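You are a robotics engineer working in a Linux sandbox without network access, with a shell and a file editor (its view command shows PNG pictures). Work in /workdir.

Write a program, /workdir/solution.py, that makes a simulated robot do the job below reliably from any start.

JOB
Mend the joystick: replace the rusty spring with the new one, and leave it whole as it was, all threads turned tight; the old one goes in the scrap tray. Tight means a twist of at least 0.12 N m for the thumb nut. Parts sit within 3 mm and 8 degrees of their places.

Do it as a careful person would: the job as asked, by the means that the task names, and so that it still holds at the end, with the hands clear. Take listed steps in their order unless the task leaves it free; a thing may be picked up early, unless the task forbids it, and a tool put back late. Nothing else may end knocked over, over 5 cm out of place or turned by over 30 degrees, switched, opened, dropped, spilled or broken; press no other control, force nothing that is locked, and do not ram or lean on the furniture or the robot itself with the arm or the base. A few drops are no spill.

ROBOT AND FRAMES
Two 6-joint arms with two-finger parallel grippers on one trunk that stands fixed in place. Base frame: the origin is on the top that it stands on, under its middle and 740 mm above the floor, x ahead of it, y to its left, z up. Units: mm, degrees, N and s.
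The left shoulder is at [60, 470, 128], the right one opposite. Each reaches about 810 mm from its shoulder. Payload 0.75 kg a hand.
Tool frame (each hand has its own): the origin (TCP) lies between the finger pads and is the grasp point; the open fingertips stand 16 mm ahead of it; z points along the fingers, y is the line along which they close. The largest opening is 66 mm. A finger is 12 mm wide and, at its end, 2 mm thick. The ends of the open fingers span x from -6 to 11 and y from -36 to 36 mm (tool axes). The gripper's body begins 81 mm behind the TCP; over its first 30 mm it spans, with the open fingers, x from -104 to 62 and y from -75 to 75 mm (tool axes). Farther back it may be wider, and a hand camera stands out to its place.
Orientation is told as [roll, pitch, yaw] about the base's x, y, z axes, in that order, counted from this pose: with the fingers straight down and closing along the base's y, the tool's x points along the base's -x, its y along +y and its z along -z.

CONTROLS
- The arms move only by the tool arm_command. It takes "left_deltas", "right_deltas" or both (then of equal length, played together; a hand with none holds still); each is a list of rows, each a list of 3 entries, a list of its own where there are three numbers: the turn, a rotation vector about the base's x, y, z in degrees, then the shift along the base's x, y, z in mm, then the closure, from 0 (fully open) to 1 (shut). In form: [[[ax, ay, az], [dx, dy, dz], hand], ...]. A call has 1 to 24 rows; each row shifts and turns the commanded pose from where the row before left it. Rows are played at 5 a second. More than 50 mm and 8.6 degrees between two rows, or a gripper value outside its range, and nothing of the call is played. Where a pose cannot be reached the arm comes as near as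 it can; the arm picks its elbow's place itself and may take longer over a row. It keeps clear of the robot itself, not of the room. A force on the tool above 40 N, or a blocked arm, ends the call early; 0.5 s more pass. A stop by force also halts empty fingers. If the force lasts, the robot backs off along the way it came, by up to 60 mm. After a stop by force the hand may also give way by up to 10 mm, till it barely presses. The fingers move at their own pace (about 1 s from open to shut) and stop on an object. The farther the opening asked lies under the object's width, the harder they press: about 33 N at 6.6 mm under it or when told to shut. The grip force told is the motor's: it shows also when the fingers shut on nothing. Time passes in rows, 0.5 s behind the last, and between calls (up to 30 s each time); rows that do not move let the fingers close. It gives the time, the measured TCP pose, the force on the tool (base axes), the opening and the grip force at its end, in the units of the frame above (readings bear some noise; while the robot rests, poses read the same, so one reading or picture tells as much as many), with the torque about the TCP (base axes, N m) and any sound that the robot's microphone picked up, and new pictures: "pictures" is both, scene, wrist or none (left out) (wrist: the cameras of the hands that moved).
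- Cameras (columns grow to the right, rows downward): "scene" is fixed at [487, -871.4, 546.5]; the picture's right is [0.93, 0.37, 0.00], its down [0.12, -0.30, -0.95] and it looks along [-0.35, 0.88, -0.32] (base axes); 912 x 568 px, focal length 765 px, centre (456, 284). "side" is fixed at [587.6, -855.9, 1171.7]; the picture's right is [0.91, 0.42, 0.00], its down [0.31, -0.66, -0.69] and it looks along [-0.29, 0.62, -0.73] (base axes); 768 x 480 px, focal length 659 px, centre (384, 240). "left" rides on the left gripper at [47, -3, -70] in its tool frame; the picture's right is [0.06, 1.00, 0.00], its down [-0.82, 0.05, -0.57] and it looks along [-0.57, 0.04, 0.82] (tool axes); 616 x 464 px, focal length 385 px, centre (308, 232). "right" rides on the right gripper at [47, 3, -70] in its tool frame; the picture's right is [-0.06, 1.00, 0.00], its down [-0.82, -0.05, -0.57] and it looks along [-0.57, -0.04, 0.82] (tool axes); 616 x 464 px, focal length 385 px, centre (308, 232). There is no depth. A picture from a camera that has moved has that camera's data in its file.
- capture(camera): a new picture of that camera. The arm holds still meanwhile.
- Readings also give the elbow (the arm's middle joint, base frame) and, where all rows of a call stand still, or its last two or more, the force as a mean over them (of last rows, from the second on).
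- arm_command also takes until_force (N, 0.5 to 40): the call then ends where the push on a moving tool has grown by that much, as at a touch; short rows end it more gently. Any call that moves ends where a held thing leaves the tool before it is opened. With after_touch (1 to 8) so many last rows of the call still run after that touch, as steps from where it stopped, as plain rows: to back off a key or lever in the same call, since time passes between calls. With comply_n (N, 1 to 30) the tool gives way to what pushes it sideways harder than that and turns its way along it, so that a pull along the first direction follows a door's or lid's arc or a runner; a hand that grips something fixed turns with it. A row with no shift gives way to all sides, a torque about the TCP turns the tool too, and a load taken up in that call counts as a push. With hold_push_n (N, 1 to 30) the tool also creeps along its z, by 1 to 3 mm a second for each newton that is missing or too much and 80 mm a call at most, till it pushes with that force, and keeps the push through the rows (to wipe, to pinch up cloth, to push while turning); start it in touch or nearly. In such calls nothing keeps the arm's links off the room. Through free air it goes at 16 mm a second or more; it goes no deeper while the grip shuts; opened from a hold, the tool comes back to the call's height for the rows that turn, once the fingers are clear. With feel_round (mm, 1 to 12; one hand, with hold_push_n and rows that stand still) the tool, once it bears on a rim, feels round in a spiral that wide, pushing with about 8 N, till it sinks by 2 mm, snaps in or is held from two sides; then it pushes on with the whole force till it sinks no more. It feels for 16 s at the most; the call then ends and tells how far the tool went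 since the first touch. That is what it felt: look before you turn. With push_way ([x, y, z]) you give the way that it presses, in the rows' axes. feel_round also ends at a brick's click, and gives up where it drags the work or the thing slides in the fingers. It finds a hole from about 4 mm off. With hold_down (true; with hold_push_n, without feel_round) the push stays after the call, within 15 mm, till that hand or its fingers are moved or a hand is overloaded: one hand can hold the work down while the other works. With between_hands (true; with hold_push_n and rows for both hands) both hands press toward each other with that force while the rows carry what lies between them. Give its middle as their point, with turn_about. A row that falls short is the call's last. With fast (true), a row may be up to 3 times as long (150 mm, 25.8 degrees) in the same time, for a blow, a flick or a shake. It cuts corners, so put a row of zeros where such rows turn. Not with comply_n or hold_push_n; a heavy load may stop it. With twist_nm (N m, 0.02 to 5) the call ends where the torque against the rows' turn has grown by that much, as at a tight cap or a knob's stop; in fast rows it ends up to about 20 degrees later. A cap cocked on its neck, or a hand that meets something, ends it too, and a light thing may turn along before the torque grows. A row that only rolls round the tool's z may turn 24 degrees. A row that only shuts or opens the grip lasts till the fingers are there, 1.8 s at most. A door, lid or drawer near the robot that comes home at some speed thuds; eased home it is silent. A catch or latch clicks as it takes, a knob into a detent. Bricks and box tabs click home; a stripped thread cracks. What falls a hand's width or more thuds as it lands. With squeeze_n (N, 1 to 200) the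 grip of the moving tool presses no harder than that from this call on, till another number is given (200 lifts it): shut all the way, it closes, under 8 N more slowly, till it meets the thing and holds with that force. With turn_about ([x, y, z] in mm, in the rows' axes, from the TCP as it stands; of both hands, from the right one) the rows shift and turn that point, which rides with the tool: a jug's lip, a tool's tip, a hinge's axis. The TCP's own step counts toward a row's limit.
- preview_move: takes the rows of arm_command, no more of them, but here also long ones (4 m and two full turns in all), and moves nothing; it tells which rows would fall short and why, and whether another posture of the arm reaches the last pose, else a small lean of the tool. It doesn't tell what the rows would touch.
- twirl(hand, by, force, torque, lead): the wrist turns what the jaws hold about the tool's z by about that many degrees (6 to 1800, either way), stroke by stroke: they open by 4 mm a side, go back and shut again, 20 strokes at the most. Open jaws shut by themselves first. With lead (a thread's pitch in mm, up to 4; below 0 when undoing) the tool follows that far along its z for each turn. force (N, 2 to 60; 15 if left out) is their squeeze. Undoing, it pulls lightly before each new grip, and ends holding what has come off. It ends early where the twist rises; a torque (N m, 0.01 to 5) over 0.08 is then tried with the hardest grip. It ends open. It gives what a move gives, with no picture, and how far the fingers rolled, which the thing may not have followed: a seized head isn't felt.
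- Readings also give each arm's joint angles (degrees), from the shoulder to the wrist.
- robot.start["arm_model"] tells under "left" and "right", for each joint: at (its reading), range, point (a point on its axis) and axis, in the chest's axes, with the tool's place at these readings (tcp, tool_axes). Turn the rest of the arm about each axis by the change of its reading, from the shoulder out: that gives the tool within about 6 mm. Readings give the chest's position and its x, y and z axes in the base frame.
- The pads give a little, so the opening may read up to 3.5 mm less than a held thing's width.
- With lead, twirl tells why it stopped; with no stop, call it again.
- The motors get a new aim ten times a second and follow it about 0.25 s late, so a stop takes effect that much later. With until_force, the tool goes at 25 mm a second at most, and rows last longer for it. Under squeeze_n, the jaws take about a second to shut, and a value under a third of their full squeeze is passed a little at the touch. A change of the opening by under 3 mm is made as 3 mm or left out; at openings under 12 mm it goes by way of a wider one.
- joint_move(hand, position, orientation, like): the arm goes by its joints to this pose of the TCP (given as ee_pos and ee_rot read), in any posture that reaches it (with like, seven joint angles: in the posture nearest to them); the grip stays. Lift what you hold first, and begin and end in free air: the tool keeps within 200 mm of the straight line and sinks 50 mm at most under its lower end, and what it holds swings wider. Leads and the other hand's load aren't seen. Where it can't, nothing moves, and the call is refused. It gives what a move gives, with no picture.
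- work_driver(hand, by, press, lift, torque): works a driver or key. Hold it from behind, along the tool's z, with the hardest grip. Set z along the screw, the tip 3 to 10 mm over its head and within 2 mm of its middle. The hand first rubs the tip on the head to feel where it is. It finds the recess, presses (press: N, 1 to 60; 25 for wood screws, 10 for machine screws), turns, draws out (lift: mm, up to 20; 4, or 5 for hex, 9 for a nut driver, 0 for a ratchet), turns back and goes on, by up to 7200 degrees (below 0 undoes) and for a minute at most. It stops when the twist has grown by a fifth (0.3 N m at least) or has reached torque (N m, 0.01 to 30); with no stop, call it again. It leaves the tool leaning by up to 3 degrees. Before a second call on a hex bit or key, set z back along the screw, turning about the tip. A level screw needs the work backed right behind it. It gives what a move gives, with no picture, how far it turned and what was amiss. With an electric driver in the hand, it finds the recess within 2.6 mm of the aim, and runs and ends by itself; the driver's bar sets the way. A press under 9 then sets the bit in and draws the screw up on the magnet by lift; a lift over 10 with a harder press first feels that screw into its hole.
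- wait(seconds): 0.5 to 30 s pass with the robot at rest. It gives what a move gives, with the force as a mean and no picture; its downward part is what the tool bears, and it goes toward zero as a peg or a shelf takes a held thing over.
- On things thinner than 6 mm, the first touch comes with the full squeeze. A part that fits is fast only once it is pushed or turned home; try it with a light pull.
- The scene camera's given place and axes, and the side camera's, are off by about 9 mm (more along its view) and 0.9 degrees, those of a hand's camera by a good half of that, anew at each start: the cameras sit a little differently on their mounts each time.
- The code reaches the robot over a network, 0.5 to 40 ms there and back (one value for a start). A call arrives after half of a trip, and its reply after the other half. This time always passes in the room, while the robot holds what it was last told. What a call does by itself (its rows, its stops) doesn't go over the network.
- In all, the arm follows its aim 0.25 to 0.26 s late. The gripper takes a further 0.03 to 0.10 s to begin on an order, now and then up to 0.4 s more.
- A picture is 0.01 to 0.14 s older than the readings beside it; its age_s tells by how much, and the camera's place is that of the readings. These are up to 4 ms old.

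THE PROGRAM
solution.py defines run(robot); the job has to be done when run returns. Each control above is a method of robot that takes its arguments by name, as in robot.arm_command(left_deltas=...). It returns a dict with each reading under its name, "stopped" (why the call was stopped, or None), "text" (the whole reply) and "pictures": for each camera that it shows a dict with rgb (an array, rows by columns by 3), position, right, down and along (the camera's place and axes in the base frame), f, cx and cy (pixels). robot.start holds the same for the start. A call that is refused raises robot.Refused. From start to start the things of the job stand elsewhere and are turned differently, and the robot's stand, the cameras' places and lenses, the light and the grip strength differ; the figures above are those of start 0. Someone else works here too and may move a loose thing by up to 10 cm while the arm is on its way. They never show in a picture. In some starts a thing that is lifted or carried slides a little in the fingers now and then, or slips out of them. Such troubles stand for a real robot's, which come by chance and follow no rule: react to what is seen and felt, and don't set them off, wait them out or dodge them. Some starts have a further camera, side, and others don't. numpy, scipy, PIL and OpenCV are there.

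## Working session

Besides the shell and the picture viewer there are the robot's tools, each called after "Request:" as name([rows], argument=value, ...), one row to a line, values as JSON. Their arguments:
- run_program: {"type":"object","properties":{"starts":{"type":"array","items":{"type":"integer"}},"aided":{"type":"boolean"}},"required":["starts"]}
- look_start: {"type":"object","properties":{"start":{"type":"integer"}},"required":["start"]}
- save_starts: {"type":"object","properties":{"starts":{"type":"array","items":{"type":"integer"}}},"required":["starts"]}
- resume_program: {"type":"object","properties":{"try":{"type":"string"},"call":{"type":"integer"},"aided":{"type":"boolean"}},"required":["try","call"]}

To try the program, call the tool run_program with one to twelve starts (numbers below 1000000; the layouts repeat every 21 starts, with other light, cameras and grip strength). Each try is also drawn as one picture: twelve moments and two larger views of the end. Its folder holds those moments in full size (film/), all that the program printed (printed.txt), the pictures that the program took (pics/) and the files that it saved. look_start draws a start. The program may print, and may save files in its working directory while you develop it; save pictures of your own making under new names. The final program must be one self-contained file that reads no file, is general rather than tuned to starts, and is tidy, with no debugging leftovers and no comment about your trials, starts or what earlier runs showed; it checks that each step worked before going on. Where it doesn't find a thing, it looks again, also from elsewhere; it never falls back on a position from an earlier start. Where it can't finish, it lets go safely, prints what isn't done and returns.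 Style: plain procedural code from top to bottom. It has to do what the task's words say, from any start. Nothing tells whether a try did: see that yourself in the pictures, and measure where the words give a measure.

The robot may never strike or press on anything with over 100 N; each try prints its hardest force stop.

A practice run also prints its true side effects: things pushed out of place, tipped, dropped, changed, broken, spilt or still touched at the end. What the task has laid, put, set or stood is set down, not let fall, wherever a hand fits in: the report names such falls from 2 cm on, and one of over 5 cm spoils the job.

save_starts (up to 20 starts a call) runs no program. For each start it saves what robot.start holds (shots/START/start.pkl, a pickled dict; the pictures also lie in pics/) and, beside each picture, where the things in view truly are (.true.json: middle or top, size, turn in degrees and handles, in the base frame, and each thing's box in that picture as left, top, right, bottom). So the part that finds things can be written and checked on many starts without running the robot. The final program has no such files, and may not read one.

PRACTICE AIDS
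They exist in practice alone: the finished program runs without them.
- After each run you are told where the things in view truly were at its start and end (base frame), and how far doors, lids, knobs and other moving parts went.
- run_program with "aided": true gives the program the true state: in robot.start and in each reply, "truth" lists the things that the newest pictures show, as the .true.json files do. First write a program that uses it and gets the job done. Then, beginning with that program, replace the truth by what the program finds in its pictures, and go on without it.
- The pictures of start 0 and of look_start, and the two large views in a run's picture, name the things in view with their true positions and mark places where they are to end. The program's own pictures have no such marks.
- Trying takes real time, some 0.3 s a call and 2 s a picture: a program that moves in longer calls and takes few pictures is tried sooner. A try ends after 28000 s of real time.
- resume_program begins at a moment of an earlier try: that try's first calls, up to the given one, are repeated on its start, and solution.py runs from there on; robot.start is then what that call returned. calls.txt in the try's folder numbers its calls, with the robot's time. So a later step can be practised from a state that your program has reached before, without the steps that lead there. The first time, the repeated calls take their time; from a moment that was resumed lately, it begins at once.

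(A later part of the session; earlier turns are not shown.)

```bash
cd /workdir && cat see.py main.py dbg.py body.py mk.sh
```

```text
# ---------------------------------------------------------------- finding things

GAZE = np.array([-0.57, 0.0, 0.82])


def match(view, shape, pose, hidden, spread, reach=0, yaws=(0,)):
    """The pose near the given one at which shape fits the picture best, and how well (0 to 1)."""
    camera = eye(view)
    maps = edge_maps(view, hidden) if reach else None
    fits = []
    for yaw in yaws:
        guess = prior = inv(camera) @ pose @ upright((0, 0, 0), yaw)
        for pixels in [reach] * (reach > 0) + [25] * (reach > 25):
            guess = slide_onto(view, maps, shape, guess, pixels)
        fits.append(track(view, shape, guess, hidden, spread, (14, 10, 7, 5, 3, 2, 2)[2 * (len(yaws) == 1):], prior))
    best, quality = max(fits, key=lambda fit: fit[1])
    DRAW(view, shape, best, hidden)
    return camera @ best, quality


def on_table(pose):
    return upright(pose[:3, 3] * [1, 1, 0], bearing_of(pose))


def colour_logs(view):
    """The picture's red, green and blue as logarithms, counted from the table's colour."""
    return np.moveaxis(np.log(cv2.GaussianBlur(view.rgb.astype(np.float32), (0, 0), 1.2) + 12) - view.arm.table_colour, 2, 0)


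def learn_table(arm, views):
    arm.table_colour = np.zeros(3)
    colours = np.concatenate([colour_logs(view)[:, finger_shade(view) == 0].T for view in views])
    green = colours @ [-0.5, 1, -0.5]
    arm.table_colour = np.median(colours[green > np.median(green)], 0)


def blue_mask(view):
    red, green, blue = colour_logs(view)
    return (blue - red > 0.22) & (blue - green > 0.24) & (blue > -0.7)


def red_mask(view):
    red, green, blue = colour_logs(view)
    return (red - green > 0.5) & (red - blue > 0.4)


def pixels_of(view, points):
    own = carry(inv(eye(view)), points)
    at = np.round(project(view.k, np.where(own[..., 2:] > 20, own, [1e4, 0, 1]))).astype(int)
    inside = (at >= 0).all(-1) & (at < view.image.shape[1::-1]).all(-1)
    return inside, at[inside][:, 1], at[inside][:, 0]


def table_mask(view):
    """Where the picture shows the bare table."""
    red, green, blue = colour_logs(view)
    bare = ((green - (red + blue) / 2 > -0.05) & (hand_shade(view) == 0)).astype(np.uint8)
    bare = cv2.erode(cv2.morphologyEx(bare, cv2.MORPH_CLOSE, np.ones((3, 3))), np.ones((5, 5)))
    _, labels, stats, _ = cv2.connectedComponentsWithStats(bare)
    return (labels > 0) & (stats[labels, cv2.CC_STAT_AREA] > 6000)


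def patches(view, mask, height):
    """The mask's patches as (area, place), were they lying at that height."""
    mask = cv2.morphologyEx(mask.astype(np.uint8), cv2.MORPH_OPEN, np.ones((3, 3)))
    _, _, stats, middles = cv2.connectedComponentsWithStats(mask)
    camera, found = eye(view), []
    for middle, area in zip(middles[1:], stats[1:, cv2.CC_STAT_AREA]):
        ray = camera[:3, :3] @ np.r_[(middle - view.k[1:]) / view.k[0], 1]
        depth = (height - camera[2, 3]) / min(ray[2], -0.01)
        if 0 < depth < 900:
            found.append((area * (depth / view.k[0]) ** 2 / -ray[2], (camera[:3, 3] + depth * ray) * [1, 1, 0]))
    return found


def best_fit(shape, hints, spread, yaws, enough):
    """Try shape at each hinted (view, place); of the fits that are good enough, near ones count for more."""
    off_centre = lambda hint: np.linalg.norm(project(hint[0].k, carry(inv(eye(hint[0])), hint[1])) - [308, 150])
    best, most = None, -np.inf
    for view, place in sorted(hints, key=off_centre)[:12]:
        pose, quality = match(view, shape, upright(place), hand_shade(view), spread, 30, yaws)
        merit = quality - (np.linalg.norm(eye(view)[:3, 3] - place) - 450) / 800
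        SAY(view.arm, 'hint v%d' % view.number, place, 'q %.2f merit %.2f' % (quality, merit), pose[:3, 3], round(bearing_of(pose)))
        if quality > enough and merit > most:
            best, most = pose, merit
        if most > 0.85:
            break
    return best


def footprints(job, skip=None):
    blocks = robot_blocks(job) + [block_around(pose, name) for name, pose in job.places.items() if name != skip]
    return [thing for thing in blocks if thing.bottom < 0]


def find_loose(job, views, name):
    """Look for a thing among the patches on the table that no other thing accounts for."""
    part = PARTS[name]
    others = footprints(job, name)
    hints = []
    for view in views:
        mask = red_mask(view) if name == 'tray' else ~table_mask(view)
        hints += [(view, place) for area, place in patches(view, mask, part.top / 2)
                  if 1.5 < area / part.radius ** 2 < 12 + 4 * part.top / part.radius
                  and min(beside(thing, place) for thing in others) > 0]
    if name in job.places:
        hints = [(view, place) for view, place in hints if distance(job, place + 3 * UP, [name]) > 0]
    yaws = bearing_of(job.places.get(name, np.eye(4))) + np.arange(-80, 81, 20) if part.keyed else (0,)
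    pose = best_fit(part.shape, hints, [20, 20, 4, 1, 1, 10 if part.keyed else 0.01], yaws, 0.57)
    if pose is not None:
        job.places[name] = on_table(pose)
    return pose is not None


def find_joystick(job, views):
    hints = [(view, place) for view in views for area, place in patches(view, blue_mask(view), 212) if area > 700]
    pose = best_fit(stick_shape(job.stacked), hints, [30, 30, 20, 4, 4, 10], range(0, 360, 15), 0.55)
    if pose is not None:
        job.places['joystick'] = on_table(pose @ frame(150 * UP))
    return pose is not None


def orange_key(sightings, yaw):
    """How orange the pictures are where the base's orange key lies if the joystick is turned by yaw."""
    total = 0.0
    for view, pose in sightings:
        red, _, blue = colour_logs(view)
        key = carry(pose @ upright((0, 0, 0), yaw), slab(9, 6, 1, 39.3, 39.3, at=(-16, -56.4)))
        total += np.median(sample(red - blue, project(view.k, key)[None]))
    return total


def calibrate(job):
    """Fit each arm's mounting, joint offsets and camera so that all sightings of the joystick agree."""
    lift, start, data = frame(200 * UP), job.places['joystick'], []
    shifted = lambda x: nudged(start, np.r_[x[:2], 0, 0, 0, x[2]])
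    mount = lambda arm, own: frame(arm.shoulder + [*own[13:15], 0], rot([*own[15:], 0])) @ frame(-arm.shoulder)
    doubt = np.r_[[2.5] * 6, 0.5, 0.5, 0.5, 0.4, 0.4, 0.6, 1.5, 3, 3, 0.5, 0.5]
    arms = [arm for arm in job.arms if arm.sightings]
    for arm in arms:
        angles, reads, seen = (np.array(x) for x in zip(*[(v.angles, v.read, pose @ lift) for v, pose in arm.sightings]))
        data.append((arm, angles, inv(chain(arm.model, angles)) @ reads, seen))

    def misses(x):
        out = []
        for (arm, angles, bias, seen), own in zip(data, x[3:].reshape(len(arms), -1)):
            camera = mount(arm, own) @ chain(arm.model, angles + own[:6]) @ bias @ nudged(arm.finger_camera, own[6:12])
            expected = inv(camera) @ shifted(x) @ lift
            expected[:, 2, 3] *= 1 + own[12] / 100
            out += [(gap(seen, expected) / [0.7, 0.7, 1.5, 0.2, 0.2, 0.25]).ravel(), own / doubt]
        return np.concatenate(out)

    fit = least_squares(misses, np.r_[0, 0, 0, np.ravel([np.r_[arm.offsets, np.zeros(11)] for arm in arms])],
                        loss='soft_l1', max_nfev=25)
    job.places['joystick'] = shifted(fit.x)
    for arm, own in zip(arms, fit.x[3:].reshape(len(arms), -1)):
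        arm.offsets, arm.camera, arm.mount = own[:6], nudged(arm.finger_camera, own[6:12]), mount(arm, own)
        arm.pose = true_pose(arm, arm.angles, arm.read)


def map_clutter(job):
    """Space is empty where a picture sees the bare table through it, and so is all above an empty place."""
    filled = np.ones(GRID.shape[:3], bool)
    for view in job.views:
        index = np.nonzero(filled)
        inside, rows, columns = pixels_of(view, GRID[index])
        inside[inside] = table_mask(view)[rows, columns]
        filled[tuple(i[inside] for i in index)] = False
    ground = filled[:, :, 0]
    for thing in footprints(job):
        ground = ground & (beside(thing, GRID[:, :, 0]) > 14)
    ground = cv2.morphologyEx(ground.astype(np.uint8), cv2.MORPH_OPEN, np.ones((2, 2))) > 0
    job.clutter = distance_transform_edt(~(filled & ground[:, :, None])) * CELL


def run(robot):
    job = SimpleNamespace(arms=[make_arm(robot, hand) for hand in ('left', 'right')], places={}, views=[],
                          stacked={name: PARTS[name].seat for name in ['old spring'] + ORDER},
                          clutter=np.zeros(GRID.shape[:3]))
    steps = [(make_room, 'new spring')]
    steps += [(remove, name) for name in ORDER[::-1] + ['old spring']]
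    steps += [(install, name) for name in ['new spring'] + ORDER]
    try:
        survey(job)
        while steps:
            persist(job, *steps[0])
            del steps[0]
        print('The joystick is mended.' if seen_whole(job) else 'All parts are put on, but the stick does not look whole.')
    except (Trouble, robot.Refused) as trouble:
        left = ['%s the %s' % (step.__name__, name) for step, name in steps if step is not make_room]
        print('Stopped: %s. Not done: %s.' % (trouble, ', '.join(left) or 'the last look'))
    for arm in job.arms:
        let_go(job, arm)

import pickle
np.set_printoptions(linewidth=200, suppress=True, precision=1)
DBG = SimpleNamespace(calls=[], n=0, pics=0, draws=0, save=True)
import sys, os
OUT = sys.stdout if os.getcwd() == '/workdir' and 'robot_link' not in sys.argv[0] else open('log.txt', 'w')
def LOG(arm, reply):
    DBG.calls.append(dict(hand=arm.hand, pose=arm.pose, aim=getattr(arm, 'aim', None), **{k: v for k, v in reply.items() if k not in ('pictures', 'arm_model', 'truth')}))
    if reply.get('stopped') or 'heard' in reply.get('text', ''):
        SAY(arm, '!!', (reply.get('stopped') or '')[:100], [l for l in reply['text'].split('\n') if l.startswith('heard')], arm.pose[:3, 3], arm.force)
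def PIC(arm, view):
    view.number = DBG.pics; DBG.pics += 1
def DRAW(view, shape, pose, hidden):
    if not DBG.save: return
    im = view.rgb[:, :, ::-1].copy()
    for p in contours(view, [carry(pose, c) for c in shape], hidden)[1]: im[int(p[1] + .5), int(p[0] + .5)] = (0, 0, 255)
    cv2.imwrite('o%03d_%03d.png' % (view.number, DBG.draws), im); DBG.draws += 1
def SAY(arm, *a):
    print('[%s c%d v%d t%.0f]' % (arm.hand[0], getattr(arm.robot, 'n', 0), DBG.pics - 1, arm.reply['time_s']), *a, file=OUT, flush=True)
def DUMP():
    pickle.dump(DBG.calls, open('log.pkl', 'wb'))
class Counted:
    def __init__(s, robot): s.r = robot; s.n = 0; s.start = robot.start; s.Refused = robot.Refused
    def __getattr__(s, name):
        f = getattr(s.r, name)
        def g(*a, **k):
            r = f(*a, **k); s.n += 1
            return r
        return g
def SAVE(name, job):
    robot = job.arms[0].robot
    for a in job.arms: a.robot = None
    keep = [v.image for v in job.views]
    for v in job.views: v.image = None
    pickle.dump((robot.n, DBG.pics, job), open('state_%s.pkl' % name, 'wb'))
    for v, i in zip(job.views, keep): v.image = i
    for a in job.arms: a.robot = robot
    print('CHECKPOINT', name, 'call', robot.n, file=OUT)
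def LOAD(path, robot):
    robot.n, DBG.pics, job = pickle.load(open(path, 'rb'))
    for a in job.arms: a.robot = robot
    for v in job.views: v.image = contrast(v.rgb)
    return job
import traceback
def run(robot):
    robot = Counted(robot)
    steps = [(make_room, 'new spring')] + [(remove, name) for name in ORDER[::-1] + ['old spring']] + [(install, name) for name in ['new spring'] + ORDER]
    if RESUME:
        job = LOAD(RESUME[0], robot); steps = steps[RESUME[1]:RESUME[2]]
    else:
        job = SimpleNamespace(arms=[make_arm(robot, hand) for hand in ('left', 'right')], places={}, views=[],
                              stacked={name: PARTS[name].seat for name in ['old spring'] + ORDER}, clutter=np.zeros(GRID.shape[:3]))
    try:
        if not RESUME:
            try: survey(job)
            finally: SAVE('survey', job)
            job.views = []
            for a in job.arms: a.sightings = []
        for step, name in steps:
            SAY(job.arms[0], '=====', step.__name__, name)
            SAVE('%s_%s' % (step.__name__, name.replace(' ', '')), job)
            persist(job, step, name)
        print('done', seen_whole(job), robot.n)
    except Exception as e:
        print('FAILED', repr(e), step.__name__ if 'step' in dir() else '', name if 'name' in dir() else '', robot.n); traceback.print_exc(file=OUT); OUT.flush()
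        SAVE('failed', job)
        for c in ('scene', 'left', 'right'): robot.capture(camera=c)
    try:
        for arm in job.arms: let_go(job, arm)
    finally:
        DUMP()
        OUT.flush()
        for l in open('log.txt'):
            if re.search('TROUBLE|SLIPPED|hunted|FAILED', l): print(re.sub(' +', ' ', l.strip())[:110])
RESUME = None
cat core.py plan.py see.py task.py dbg.py body.py > solution.py
```

```bash
cd /workdir && sed -n 1,330p task.py
```

```text
# ---------------------------------------------------------------- the survey

STATIONS = np.array([(300, 420, 80), (420, 220, 80), (200, 280, 50), (20, 260, 30), (130, 80, 60), (330, 10, 30)])
ROUNDS = [((0, 0, 0), 35), ((30, -40, -25), 25), ((-20, -10, 30), 15)]
SIDES = [(35, 52), (80, 35), (110, 0), (150, -15), (180, -5), (-150, -20), (-35, 52)]


def watching(arm, point, turn, lean, height):
    """The tool's pose at that height from which the camera looks at point."""
    axes = attitude(off_shoulder(arm, point, turn), lean)
    gaze = axes @ GAZE
    return frame(point + gaze * (height - point[2]) / gaze[2], axes)


def look_around(job, shift, lean):
    views = [look(arm) for arm in job.arms for station in STATIONS + shift if travel(job, arm, overlook(arm, *station, lean))]
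    job.views += views
    return views


def measure_arms(job):
    """Look at the joystick from all sides and calibrate the arms by what is seen; tell whether that went well."""
    job.arms = nearest_first(job, 'joystick')
    for arm in job.arms:
        arm.sightings = []
    for arm in job.arms:
        for turn, lean in SIDES:
            if not travel(job, arm, watching(arm, job.places['joystick'][:3, 3] + 140 * UP, turn, lean, 345)):
                continue
            job.views.append(view := look(arm))
            count = len(arm.sightings)
            pose, quality = match(view, stick_shape(job.stacked), job.places['joystick'], finger_shade(view),
                                  [30, 30, 30, 4, 4, 4], 70 if count < 3 else 25, (-6, 0, 6) if count < 2 else (0,))
            SAY(arm, 'sight q %.2f' % quality, gap(pose @ frame(200 * UP), raised(job.places['joystick'], 200)))
            if quality > 0.55:
                arm.sightings.append((view, inv(eye(view)) @ pose))
                if orange_key(job.arms[0].sightings, 180) > orange_key(job.arms[0].sightings, 0) + 0.6:
                    job.places['joystick'] = job.places['joystick'] @ upright((0, 0, 0), 180)
                    for each in job.arms:
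                        each.sightings = [(v, seen @ upright((0, 0, 0), 180)) for v, seen in each.sightings]
                calibrate(job)
    return len(job.arms[0].sightings) >= 5 and len(job.arms[1].sightings) >= 2


def learn_cameras(job):
    """Find each hand camera's place and the table's colour in it; tell whether the fingers were made out."""
    qualities = []
    for arm in job.arms:
        views = [view for view in job.views if view.arm is arm]
        quality, arm.finger_camera = max(map(find_camera, views), key=lambda fit: fit[0])
        arm.camera = arm.finger_camera
        learn_table(arm, views)
        qualities.append(quality)
        SAY(arm, 'camera q %.2f' % quality, gap(arm.camera, arm.told_camera))
    return min(qualities) > 0.6


def survey(job):
    for shift, lean in ROUNDS:
        views = look_around(job, shift, lean)
        if learn_cameras(job) and find_joystick(job, views) and measure_arms(job):
            break
    else:
        raise Trouble('the joystick was not found')
    for arm in job.arms: SAY(arm, 'offsets', arm.offsets, 'cam', gap(arm.camera, arm.finger_camera), 'mount', gap(arm.mount @ frame(arm.shoulder), frame(arm.shoulder)), 'J', job.places['joystick'][:3, 3], round(bearing_of(job.places['joystick']), 1))
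    for name in ('tray', 'new spring'):
        if not (find_loose(job, job.views, name) or any(find_loose(job, look_around(job, *r), name) for r in ROUNDS[1:])):
            raise Trouble('the %s was not found' % name)
    map_clutter(job)


# ---------------------------------------------------------------- looking closely

ENOUGH_POINTS = 120


def likelier(view, shape, pose, hidden, spread, reach, drops=(0,)):
    """Fit shape where it should be and in wider searches; the first fit counts unless another is clearly better."""
    near = match(view, shape, pose, hidden, np.minimum(spread, [2, 2, 2, 0.5, 0.5, 2]))
    far = max((match(view, shape, raised(pose, -drop), hidden, spread, reach) for drop in drops), key=lambda fit: fit[1])
    DBG.q = [round(float(f[1]), 2) for f in (near, far)]
    return far if far[1] > near[1] + 0.07 else near


def on_shaft(job, pose):
    return np.linalg.norm((pose - job.places['joystick'])[:2, 3]) < 12


def fit_part(job, view, name, pose, spread, drops=(0,)):
    """Fit a part that is in the hand, where the rubber grip squashes, or on the shaft, which hides some of it."""
    part, top = PARTS[name], pose[2, 3] + PARTS[name].top - 4
    shaft = [slab(9, 9, 0, top, SHOULDER)] * bool(top < SHOULDER) + [lathe([(3, top), (3, STUD)])] * bool(top < STUD)
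    shaft = [carry(inv(eye(view)) @ job.places['joystick'], cloud) for cloud in shaft if on_shaft(job, pose)]
    squash = min((view.width + 1.1) / part.width, 1) if view.load == 'grip' else 1
    return likelier(view, [cloud * [squash, 1, 1] for cloud in part.shape], pose, shade(view, shaft, 5, finger_shade(view)),
                    spread, 24, drops)


def check_hold(job, view):
    """Measure how the held part lies in the fingers, which close along its own x."""
    arm = view.arm
    pose, quality = fit_part(job, view, arm.load, arm.pose @ arm.held, [0.5, 3, 3, 3, 0.3, 0.3], (0, 4, 8, -4))
    SAY(arm, 'hold', arm.load, DBG.q, gap(inv(arm.pose @ arm.held) @ pose, np.eye(4)))
    if quality > 0.35:
        arm.held = view.held = inv(arm.pose) @ pose


def stick_in_sight(job, view, camera, hidden):
    """How many points of the joystick's outline a camera there would see."""
    return len(contours(view, [carry(inv(camera) @ job.places['joystick'], c) for c in stick_shape(job.stacked)], hidden)[0])


def sight_stick(job, view, level, hidden, rise_spread=1.0):
    """The pose of the stick's point at that level as the picture shows it; None if it is not there."""
    shape = [cloud - level * UP for cloud in stick_shape(job.stacked)]
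    guess = raised(job.places['joystick'], level)
    seen = stick_in_sight(job, view, eye(view), hidden)
    if seen < ENOUGH_POINTS:
        SAY(view.arm, 'stick hidden', seen)
        return guess
    pose, quality = likelier(view, shape, guess, hidden, [5, 5, rise_spread, 0.15, 0.15, 3], 24)
    SAY(view.arm, 'stick', seen, DBG.q, gap(pose, guess))
    return pose if quality > 0.5 else None


def resight(job, view, level):
    """Correct the held part's and the joystick's places; tell whether the joystick is about where it was."""
    if view.load:
        check_hold(job, view)
    pose = sight_stick(job, view, level, hand_shade(view))
    if pose is not None:
        job.places['joystick'] = on_table(pose)
    return pose is not None


def inspect(job, arm, name):
    """Measure the topmost part on the stick; its pose in the joystick's frame, or None if it is not made out."""
    view, part = look(arm), PARTS[name]
    spread = [3, 3, 1 if part is SPRING else 5, 0.5, 0.5, 3 if part.keyed else 0.01]
    pose, quality = fit_part(job, view, name, seat_of(job, name), spread)
    height = job.stacked.pop(name)
    stick = sight_stick(job, view, height, shade(view, [carry(inv(eye(view)) @ pose, part.hull)], 5, finger_shade(view)))
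    job.stacked[name] = height
    if stick is None or quality < 0.35:
        SAY(arm, 'inspect', name, 'FAILED q %.2f' % quality)
        return None
    job.places['joystick'] = on_table(stick)
    SAY(arm, 'inspect', name, 'q %.2f' % quality, gap(frame(height * UP) @ inv(stick) @ pose, frame(part.seat * UP)))
    return frame(height * UP) @ inv(stick) @ pose


def spot(job, view, name):
    """Correct the place of a thing on the table; tell whether it is about where it was."""
    part, place = PARTS[name], job.places[name]
    if view.load:
        check_hold(job, view)
    pose, quality = likelier(view, part.shape, place, hand_shade(view), [15, 15, 2, 0.5, 0.5, 5 if part.keyed else 0.01], 40)
    SAY(view.arm, 'spot', name, DBG.q, gap(pose, place))
    if quality > 0.4:
        job.places[name] = raised(on_table(pose), place[2, 3])
    return quality > 0.4


def views_around(job, arm, point):
    """Pictures of a point from one side after another."""
    return (look(arm) for turn, lean in SIDES if travel(job, arm, watching(arm, point, turn, lean, 345)))


def find_moved_stick(job, view):
    pose, quality = match(view, stick_shape(job.stacked), job.places['joystick'], hand_shade(view), [30, 30, 3, 1, 1, 10], 130,
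                          range(-45, 46, 15))
    SAY(view.arm, 'moved stick q %.2f' % quality, gap(pose, job.places['joystick']))
    if quality > 0.55:
        job.places['joystick'] = on_table(pose)
    return quality > 0.55


def hunt(job, arm, name):
    """Look from several sides for a thing that is not where it was."""
    last = job.places[name]
    for view in views_around(job, arm, last[:3, 3] + PARTS[name].top * UP):
        if find_moved_stick(job, view) if name == 'joystick' else find_loose(job, [view], name) or spot(job, view, name):
            SAY(arm, 'hunted', name, gap(job.places[name], last))
            return
    raise Trouble('the %s is not to be found' % name)


def find_on_stick(job, arm, name):
    """Look from the side whether a part is on the shaft, and how far down it has gone."""
    job.stacked.pop(name, None)
    heights = [THREAD_START] if name == 'nut' else [PARTS[name].seat] + [SHOULDER] * (name != 'cap')
    for view in islice(views_around(job, arm, job.places['joystick'][:3, 3] + heights[0] * UP), 3):
        resight(job, view, heights[0])
        for height in heights:
            place = raised(job.places['joystick'], height)
            pose, quality = fit_part(job, view, name, place, [3, 3, 3, 2, 2, 3])
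            SAY(arm, 'on stick?', name, height, DBG.q, gap(pose, place))
            if quality > 0.5 and np.linalg.norm(gap(pose, place)[:3]) < 9:
                job.stacked[name] = height
                return True
    return False


def locate(job, arm, name, last):
    """Find a part that was last known to be at that pose, on the stick or on the table."""
    if not (np.linalg.norm((last - job.places['joystick'])[:2, 3]) < 20 and find_on_stick(job, arm, name)):
        job.places[name] = on_table(last)
        hunt(job, arm, name)


# ---------------------------------------------------------------- taking and leaving

def take(job, arm, name, place):
    """Count the part at place as held from now on."""
    if not PARTS[name].keyed:
        place = upright(place[:3, 3], bearing_of(arm.pose) - 90)
    arm.load, arm.held = name, inv(arm.pose) @ place
    arm.held[1, 3] = 0
    job.places.pop(name, None)
    job.stacked.pop(name, None)


def close_on(job, arm, name, place, hold):
    """Come down round a part at place and close on it; tell whether it is between the fingers."""
    settle(arm, raised(place @ hold, 8), pace=8)
    miss = settle(arm, place @ hold, 1.0, 5, pace=4)
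    if np.linalg.norm(miss[:3]) > 4 or not -6 < jaws(arm, 0) - PARTS[name].width < 3:
        SAY(arm, 'FAILED closing on', name, 'width', arm.width, 'miss', miss, 'F', arm.force)
        release(arm, name)
        return False
    SAY(arm, 'closed on', name, 'width', arm.width, 'miss', miss, 'F', arm.force)
    take(job, arm, name, place)
    return True


def release(arm, name, rise=26):
    arm.load = None
    jaws(arm, opening(name))
    settle(arm, raised(arm.pose, rise), 2.5, 3, pace=7)
    command(arm, [np.zeros(6)])


def pick(job, arm, name, holds=None):
    """Take a part from the table; tell whether one of the holds served."""
    holds = grasps(name) if holds is None else holds
    for _ in range(6):
        place = job.places[name]
        jaws(arm, opening(name))
        hold = come_over(job, arm, place, holds and table_grasps(job, arm, name, holds), 50)
        if hold is None:
            break
        if not spot(job, look(arm), name):
            hunt(job, arm, name)
        elif np.linalg.norm(gap(job.places[name], place)) < 12:
            if close_on(job, arm, name, job.places[name], hold):
                move(arm, raised(arm.pose, 25), pace=6, rest=2)
                check_hold(job, look(arm))
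                return True
            holds = [other for other in holds if other is not hold]
    return False


def set_down(job, arm, place):
    name, tool = arm.load, place @ inv(arm.held)
    settle(arm, raised(tool, 4), 1.5, 3, pace=9)
    move(arm, raised(tool, -1.5), pace=2.5)
    SAY(arm, 'set down', name, gap(arm.pose @ arm.held, place), 'F', arm.force)
    job.places[name] = upright(np.r_[(arm.pose @ arm.held)[:2, 3], place[2, 3]], bearing_of(place))
    release(arm, name, 50)
    if not spot(job, look(arm), name):
        hunt(job, arm, name)


def park(job, arm, hold=None):
    """Stand the held part on the table where the hand has room to take it again by hold."""
    name = arm.load
    spots = plan_parking(job, arm, name, inv(arm.held) if hold is None else hold)
    tool = come_over(job, arm, np.eye(4), [place @ inv(arm.held) for place in spots], 40)
    if tool is None:
        raise Trouble('there is no room on the table for the %s' % name)
    place = tool @ arm.held
    check_hold(job, look(arm))
    set_down(job, arm, place)


def in_tray(job, name):
    return name in job.places and beside(block_around(job.places['tray'], 'tray'), job.places[name][:3, 3]) < 0


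def scrap(job, arm):
    """Stand the held part in the tray."""
    name = arm.load
    places = [upright((x, y, 4), yaw) for x in (0, -18, 18) for y in (0, -12, 12) for yaw in range(0, 360, 15)]
    for _ in range(4):
        tray, holds = job.places['tray'], [place @ inv(arm.held) for place in places]
        holds = ranked(job, arm, name, tray, holds, 70, [], [0.3 * np.linalg.norm(place[:2, 3]) for place in places])
        hold = come_over(job, arm, tray, holds, 70)
        if hold is None:
            break
        if not spot(job, look(arm), 'tray'):
            hunt(job, arm, 'tray')
        elif np.linalg.norm(gap(job.places['tray'], tray)) < 12:
            set_down(job, arm, job.places['tray'] @ hold @ arm.held)
            break
    if not in_tray(job, name):
        raise Trouble('the %s could not be put in the tray' % name)


# ---------------------------------------------------------------- work on the stick

def clear_view(job, arm):
    """A picture of the joystick from here, or from a little aside if the held part hides it."""
    view = look(arm)
    in_sight = lambda tool: stick_in_sight(job, view, tool @ arm.camera, hand_shade(view))
    if in_sight(arm.pose) < 1.3 * ENOUGH_POINTS:
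        asides = [frame(rot((bearing_of(arm.pose) + turn) * UP) @ [far, 0, 0]) @ arm.pose for turn in range(0, 360, 45) for far in (35, 60)]
        asides = [tool for tool in asides if room(job, arm, line(arm.pose, tool, 12), loaded_balls(arm)).min() > 10]
        if asides:
            move(arm, max(asides, key=in_sight), pace=15, rest=2)
            view = look(arm)
    return view


def come_over_stick(job, arm, name, holds=None):
    """Bring the hand over the stud as if it held the part there, and return the hold it has there."""
    for _ in range(4):
        before = job.places['joystick']
        seat = seat_of(job, name)
```

```bash
cd /workdir && sed -n 331,644p task.py
```

```text
        hold = come_over(job, arm, seat, stick_grasps(job, arm, name, holds), ABOVE_STUD - seat[2, 3])
        if hold is None:
            break
        if not resight(job, clear_view(job, arm), STUD):
            hunt(job, arm, 'joystick')
        elif np.linalg.norm(gap(job.places['joystick'], before)) < 12:
            move(arm, raised(job.places['joystick'], ABOVE_STUD - 5) @ hold, pace=15)
            return hold
    raise Trouble('the joystick could not be reached')


def grip_on_stick(job, arm, name):
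    for _ in range(3):
        jaws(arm, opening(name))
        hold = come_over_stick(job, arm, name)
        settle(arm, raised(seat_of(job, name) @ hold, 24), 2.0, 2, pace=15)
        if resight(job, look(arm), job.stacked[name]) and close_on(job, arm, name, seat_of(job, name), hold):
            return
        move(arm, raised(job.places['joystick'], ABOVE_STUD) @ hold, pace=12)
    raise Trouble('the %s could not be gripped' % name)


def held_height(arm):
    return (arm.pose @ arm.held)[2, 3]


def draw_up(arm, height):
    """Draw the held part straight up the shaft till its underside is at that height."""
    start, low = arm.pose, held_height(arm)
    for _ in range(25):
        if held_height(arm) > height - 1.5:
            return
        miss = move(arm, raised(start, min(held_height(arm) + 25, height) - low), pace=4)
        SAY(arm, '  up', round(held_height(arm), 1), miss, 'F', arm.force)
    raise Trouble('the %s does not come off' % arm.load)


def comes_free(job, arm):
    """Lift the held part a little; tell whether it left the joystick behind, else set it back."""
    aim, low = arm.aim, held_height(arm)
    for _ in range(20):
        if held_height(arm) < low + 7 and not arm.reply['stopped']:
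            move(arm, raised(arm.pose, 3), pace=1.5)
            SAY(arm, '  pull', round(held_height(arm) - low, 1), 'lead', gap(arm.aim, arm.read)[:3], 'F', arm.force)
    command(arm, [np.zeros(6)])
    view = look(arm)
    check_hold(job, view)
    stick = sight_stick(job, view, low, hand_shade(view), 6)
    if held_height(arm) > low + 4 and (stick is None or stick[2, 3] - low < (held_height(arm) - low) / 2):
        return True
    retreat(arm, aim)
    job.stacked[arm.load], arm.load = low, None
    return False


def wrist_left(arm, way):
    """How far the wrist can still roll, anticlockwise (way 1) or clockwise (-1)."""
    return 160 + way * np.sign(arm.model['axis'][0][2]) * arm.angles[5]


def grip_nut(job, arm, way):
    """Wind the open hand back and close it on the nut."""
    roll(arm, -way * wrist_left(arm, -way), fast=True)
    command(arm, [np.zeros(6)])
    for _ in range(3):
        seen = inspect(job, arm, 'nut')
        if seen is not None:
            job.stacked['nut'] = height = float(np.clip(seen[2, 3], PARTS['nut'].seat, THREAD_START))
            tool = frame(job.places['joystick'][:3, 3] + (244.5 - 0.6 * (THREAD_START - height)) * UP, attitude(bearing_of(arm.pose)))
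            miss = settle(arm, tool, 0.9, 8, pace=4)
            width = jaws(arm, 0)
            SAY(arm, 'nut grip', 'miss', miss, 'width', width, 'z', round(arm.pose[2, 3], 1))
            if abs(width - PARTS['nut'].width) < 3.5:
                return
            jaws(arm, opening('nut'))
        move(arm, raised(arm.pose, 10), rest=2)
    raise Trouble('the nut could not be gripped')


def unscrew(job, arm):
    jaws(arm, opening('nut'))
    hold = come_over_stick(job, arm, 'nut')
    settle(arm, raised(seat_of(job, 'nut') @ hold, 5), pace=8)
    for stroke in range(16):
        grip_nut(job, arm, 1)
        roll(arm, wrist_left(arm, 1), 0.9 * (job.stacked['nut'] < THREAD_START), fast=True)
        SAY(arm, 'stroke', stroke, 'width', arm.width, 'T', arm.reply[arm.hand + '_ft_torque'], 'F', arm.force)
        if stroke >= 7 and stroke % 2:
            take(job, arm, 'nut', frame([*arm.pose[:2, 3], job.stacked['nut']]))
            if comes_free(job, arm):
                return
        jaws(arm, opening('nut'))
    raise Trouble('the nut does not come off')


def take_off(job, arm, name):
    if name == 'nut':
        unscrew(job, arm)
    else:
        grip_on_stick(job, arm, name)
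        if not comes_free(job, arm):
            release(arm, name)
            raise Trouble('the %s is stuck' % name)
    draw_up(arm, STUD + 12)
    move(arm, raised(arm.pose, ABOVE_STUD - held_height(arm)), pace=8)


def lower(job, arm, goal, end):
    """Slide the held part down the shaft till its underside is at end, trying round about where it catches."""
    catches = [] if PARTS[arm.load] is SPRING else [STUD, SHOULDER]
    probes = [(rot(turn * UP) @ [far, 0, 0], twist) for far, step in ((0, 180), (0.9, 60), (1.8, 45), (2.8, 40))
              for turn, twist in zip(range(0, 360, step), [0, 2.5, -2.5] * 3)]
    failures = 0
    while held_height(arm) > end + 0.5:
        now, aim = held_height(arm), arm.aim
        shift, twist = probes[failures]
        target = max([end - 1, now - 14] + [catch + 3 if now > catch + 5 else catch - 4.5 for catch in catches if now > catch - 3])
        if target - 3 in catches:
            settle(arm, goal(target, shift, twist), 0.9, 3, pace=5)
        elif move(arm, goal(target, shift, twist), pace=3)[2] < -1.5 and target > end:
            move(arm, goal(target, shift, twist), pace=3)
        astray = gap(arm.pose, goal(target))
        SAY(arm, '  down', round(target, 1), astray, 'F', arm.force)
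        if astray[2] > (2.0 if target > end else 3.8):
            caught, failures = held_height(arm), failures + 1
            retreat(arm, aim)
            if failures == len(probes):
                raise Trouble('the %s does not go down the shaft' % arm.load)
            command(arm, [np.zeros(6)])
            (resight(job, look(arm), caught) if failures == 1 else check_hold(job, look(arm)))
            settle(arm, goal(max(held_height(arm), caught + 1.5), *probes[failures]), 0.7, 3, pace=3)
        elif target < end:
            break
        elif catches and target < STUD and target - 3 not in catches:
            off = astray[:3] * [1, 1, 0] - shift
            give = shift + off * max(1 - 1.2 / np.linalg.norm(off), 0)
            job.places['joystick'], failures = frame(give) @ job.places['joystick'], 0


def press_cap(arm, goal):
    """Push ever harder till the cap snaps home; tell whether that was heard."""
    aim, force = arm.aim, arm.force[2]
    for _ in range(24):
        move(arm, goal(held_height(arm) - 2), pace=1)
        SAY(arm, '  press', gap(arm.pose @ arm.held, goal(238) @ arm.held), 'F', arm.force)
        snapped = 'snap' in arm.reply['text']
        if snapped or arm.reply['stopped'] or arm.force[2] - force > 32:
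            retreat(arm, frame(aim[:3, 3] - [0, 0, 3], aim[:3, :3]))
            return snapped
    raise Trouble('the cap does not snap home')


def put_on(job, arm):
    """Thread the held part onto the stick and leave it at its seat."""
    name = arm.load
    part = PARTS[name]
    seat = THREAD_START if name == 'nut' else part.seat
    yaws = (0,) if part.keyed else range(0, 360, 10)
    before = inv(arm.held)
    turn = come_over_stick(job, arm, name, [upright((0, 0, 0), yaw) @ before for yaw in yaws]) @ inv(before)

    def goal(height, shift=np.zeros(3), twist=0.0):
        return frame(shift) @ job.places['joystick'] @ upright(height * UP, twist) @ turn @ inv(arm.held)

    move(arm, goal(STUD + 7), pace=8, rest=2)
    resight(job, look(arm), STUD)
    for attempt in range(8):
        if part is SPRING:
            lower(job, arm, goal, seat + 7)
            move(arm, goal(seat + 5), pace=3, rest=2)
            resight(job, look(arm), seat)
            settle(arm, goal(seat + 2), 0.6, 6, pace=3)
        lower(job, arm, goal, seat + 4 * (name == 'cap'))
        snapped = name == 'cap' and press_cap(arm, goal)
        hold = turn @ inv(arm.held)
        job.stacked[name] = seat
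        release(arm, name)
        if snapped or name == 'nut':
            return
        seen = inspect(job, arm, name)
        if seen is None:
            locate(job, arm, name, seat_of(job, name))
            if job.stacked.get(name) == seat:
                return
            break
        if np.hypot(*seen[:2, 3]) < (1.1 + 0.15 * attempt if part is SPRING else 3) and seen[2, 3] < seat + 5:
            return
        if not close_on(job, arm, name, job.places['joystick'] @ upright([*seen[:2, 3], seat if part is SPRING else seen[2, 3]]), hold):
            break
    raise Trouble('the %s does not go onto its seat' % name)


def tighten(job, arm):
    """Turn the nut down till two strokes in a row end on the twist."""
    settle(arm, raised(arm.pose, -24), pace=8)
    stops = 0
    for stroke in range(16):
        grip_nut(job, arm, -1)
        before = arm.angles[5]
        reply = roll(arm, -(40 if stops else wrist_left(arm, -1)), -0.9 * (not stops), 4 if stops else 14, twist_nm=0.16)
        SAY(arm, 'stroke', stroke, 'turned', round(arm.angles[5] - before), 'width', arm.width, 'T', arm.reply[arm.hand + '_ft_torque'], 'F', arm.force)
        stops = stops + 1 if 'torque' in (reply['stopped'] or '') else 0
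        jaws(arm, opening('nut'))
        if stops >= 2 and job.stacked['nut'] < PARTS['nut'].seat + 3.5:
            job.stacked['nut'] = PARTS['nut'].seat
            release(arm, 'nut')
            return
    raise Trouble('the nut does not tighten')


# ---------------------------------------------------------------- the job

def stick_holds(job, arm, name):
    """The holds on a part with which the arm could thread it onto the stick."""
    holds = stick_grasps(job, arm, name)
    return holds if PARTS[name].keyed or not holds else grasps(name)


def clear_out(job, name):
    """Move a part that stands too cramped for its proper hold to an open place; tell whether that could be done."""
    holds = [hold for lean in (0, 20, 32, None) for hold in grasps(name, lean)]
    for arm in job.arms:
        if pick(job, arm, name, holds):
            park(job, arm, grasp(name, 90))
            return True
    return False


def make_room(job, name):
    """While the table is still empty, see to it that a part can be taken with ease later on."""
    if not any(table_grasps(job, arm, name, least=12) for arm in job.arms if stick_grasps(job, arm, name)):
        clear_out(job, name)


def fetch(job, name):
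    """Pick a part up with a hold that suits the stick too, and return the arm that has it."""
    for _ in range(3):
        for arm in nearest_first(job, name) if name == 'new spring' else job.arms:
            if pick(job, arm, name, stick_holds(job, arm, name)):
                return arm
        if not clear_out(job, name):
            break
    raise Trouble('the %s could not be picked up' % name)


def remove(job, name):
    arm = nearest_first(job, 'tray')[0] if name == 'old spring' else job.arms[0]
    if name in job.stacked:
        take_off(job, arm, name)
        (scrap if name == 'old spring' else park)(job, arm)
    elif name == 'old spring':
        scrap(job, fetch(job, name))


def install(job, name):
    if name in job.stacked:
        take_off(job, arm := job.arms[0], name)
    else:
        arm = fetch(job, name)
    put_on(job, arm)
    if name == 'nut':
        tighten(job, arm)
    move(arm, raised(arm.pose, max(ABOVE_STUD + 18 - arm.pose[2, 3], 0)), pace=12)


def free_hand(job, arm):
    """Stand what a hand still holds on the table, or find it again if it has slipped out."""
    name, last = arm.load, arm.pose @ arm.held
    if has_slipped(arm):
        SAY(arm, 'SLIPPED', name, last[:3, 3], 'width', arm.width)
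        release(arm, name)
        locate(job, arm, name, last)
    else:
        if on_shaft(job, last):
            draw_up(arm, ABOVE_STUD)
        park(job, arm)


def persist(job, step, name):
    """Do a step; where it goes wrong, free the hands and begin it afresh."""
    for tries_left in reversed(range(4)):
        try:
            for arm in job.arms:
                if arm.load:
                    free_hand(job, arm)
            return step(job, name)
        except Trouble as trouble:
            SAY(job.arms[0], 'TROUBLE', trouble)
            if not tries_left:
                raise


def let_go(job, arm):
    """Leave what a hand still holds on the table, or else on what lies below it, and take the hand away."""
    if arm.load and not on_shaft(job, arm.pose @ arm.held):
        with suppress(Trouble, arm.robot.Refused):
            free_hand(job, arm)
    with suppress(Trouble, arm.robot.Refused):
        while arm.load and held_height(arm) > 1 and move(arm, raised(arm.pose, -min(held_height(arm), 10)), pace=3)[2] > -5:
            pass
    with suppress(Trouble, arm.robot.Refused):
        if arm.load:
            release(arm, arm.load)
        go_home(job, arm)


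def seen_whole(job):
    """Whether the joystick's outline is that of the whole stick."""
    for view in islice(views_around(job, job.arms[0], job.places['joystick'][:3, 3] + 140 * UP), 3):
        pose, quality = likelier(view, stick_shape(job.stacked), job.places['joystick'], hand_shade(view), [5, 5, 2, 0.5, 0.5, 3], 24)
        SAY(view.arm, 'whole', DBG.q, gap(pose, job.places['joystick']))
        if quality > 0.6:
            return True
    return False
```

```bash
cd /workdir; grep '!!' runs/038_start38/log.txt | cut -c1-220 | head -20; ls runs | tail -15
```

```text
[l c157 v25 t202] !!  ['heard: pop'] [152.6 100.1 262.7] [-1.6  2.1 -5.2]
[l c268 v39 t356] !! stopped in row 1 (left hand): the force on the tool passed its limit at 56 N (the readings are from  [] [ 48.3 257.6  17.3] [ 1.2  0.7 -0.2]
[l c964 v121 t1308] !! stopped in row 3 (left hand): the torque grew by the amount asked; the commanded pose is now the mea [] [146.4 114.4 242. ] [-0.5 -0.4  0.2]
[l c975 v122 t1319] !! stopped in row 3 (left hand): the torque grew by the amount asked; the commanded pose is now the mea [] [147.5 117.4 241.6] [ 0.1 -0.4 -0.1]
[l c1016 v126 t1371] !!  ['heard: snap'] [148.5 113.9 255.1] [ 0.2 -3.3 16.4]
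036_start9
037_start9
038_start19
038_start20
038_start21
038_start22
038_start24
038_start25
038_start26
038_start27
038_start28
038_start30
038_start31
038_start38
zz
```

```bash
cd /workdir && grep -n "TROUBLE\|FAILED\|=====\|SLIPPED\|hunted" runs/038_start19/log.txt | cut -c1-200; cat ov.py; cat lg.sh
```

```text
23:[l c129 v23 t126] ===== make_room new spring
31:[l c163 v27 t213] ===== remove cap
49:[l c200 v32 t254] ===== remove nut
93:[l c304 v44 t395] ===== remove head
108:[l c337 v49 t436] ===== remove grip
120:[l c360 v52 t462] TROUBLE the grip slipped out of the fingers
121:[l c360 v52 t462] SLIPPED grip [149.8 108.9 173.5] width 8.8
140:[l c410 v58 t522] ===== remove rest
160:[l c451 v63 t572] ===== remove collar
180:[l c489 v68 t621] ===== remove cup
201:[l c528 v73 t670] ===== remove old spring
226:[l c582 v78 t683] ===== install new spring
260:[l c653 v87 t836] ===== install cup
285:[l c700 v93 t896] ===== install collar
309:[l c747 v99 t954] ===== install rest
331:[l c795 v105 t1014] ===== install grip
353:[l c842 v111 t1070] ===== install head
370:[l c877 v117 t1112] ===== install nut
415:[l c990 v130 t1284] inspect nut FAILED q 0.06
417:[l c992 v131 t1286] inspect nut FAILED q 0.16
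419:[l c994 v132 t1287] inspect nut FAILED q 0.20
420:[l c995 v132 t1289] TROUBLE the nut could not be gripped
423:[l c1008 v134 t1308] hunted joystick [-14.1 -16.3  -0.    0.    0.    5. ]
517:[l c1244 v157 t1643] ===== install cap
import sys,glob,cv2,numpy as np
# ov.py run out v1 v2 ... : merge all overlays of each view
run=sys.argv[1]; ims=[]
for v in sys.argv[2:]:
    fs=sorted(glob.glob(f'/workdir/runs/{run}/o{int(v):03d}_*.png')); im=None
    cols=[(0,0,255),(0,255,0),(0,255,255),(255,0,255),(255,255,0),(255,0,0)]
    for k,f in enumerate(fs):
        a=cv2.imread(f); m=(a==(0,0,255)).all(2)
        if im is None: im=a.copy()
        im[cv2.dilate(m.astype(np.uint8),np.ones((2,2)))>0]=cols[k%6]
    cv2.putText(im,v,(5,20),0,.6,(255,255,255),2); ims.append(im)
n=min(3,len(ims)); ims+=[ims[0]*0]*(-len(ims)%n)
cv2.imwrite('/workdir/tmp/m.png',np.vstack([np.hstack(ims[i:i+n]) for i in range(0,len(ims),n)]))
#!/bin/sh
# lg.sh run from-pattern [n]
sed -n "/$2/,\$p" runs/$1/log.txt | grep -v "CHECKPOINT" | sed 's/ t[0-9]*\]/]/; s/  */ /g; s/\[ /[/g; s/ \]/]/g; s/-0\. /0 /g; s/\. / /g' | cut -c1-150 | head -${3:-60}
```

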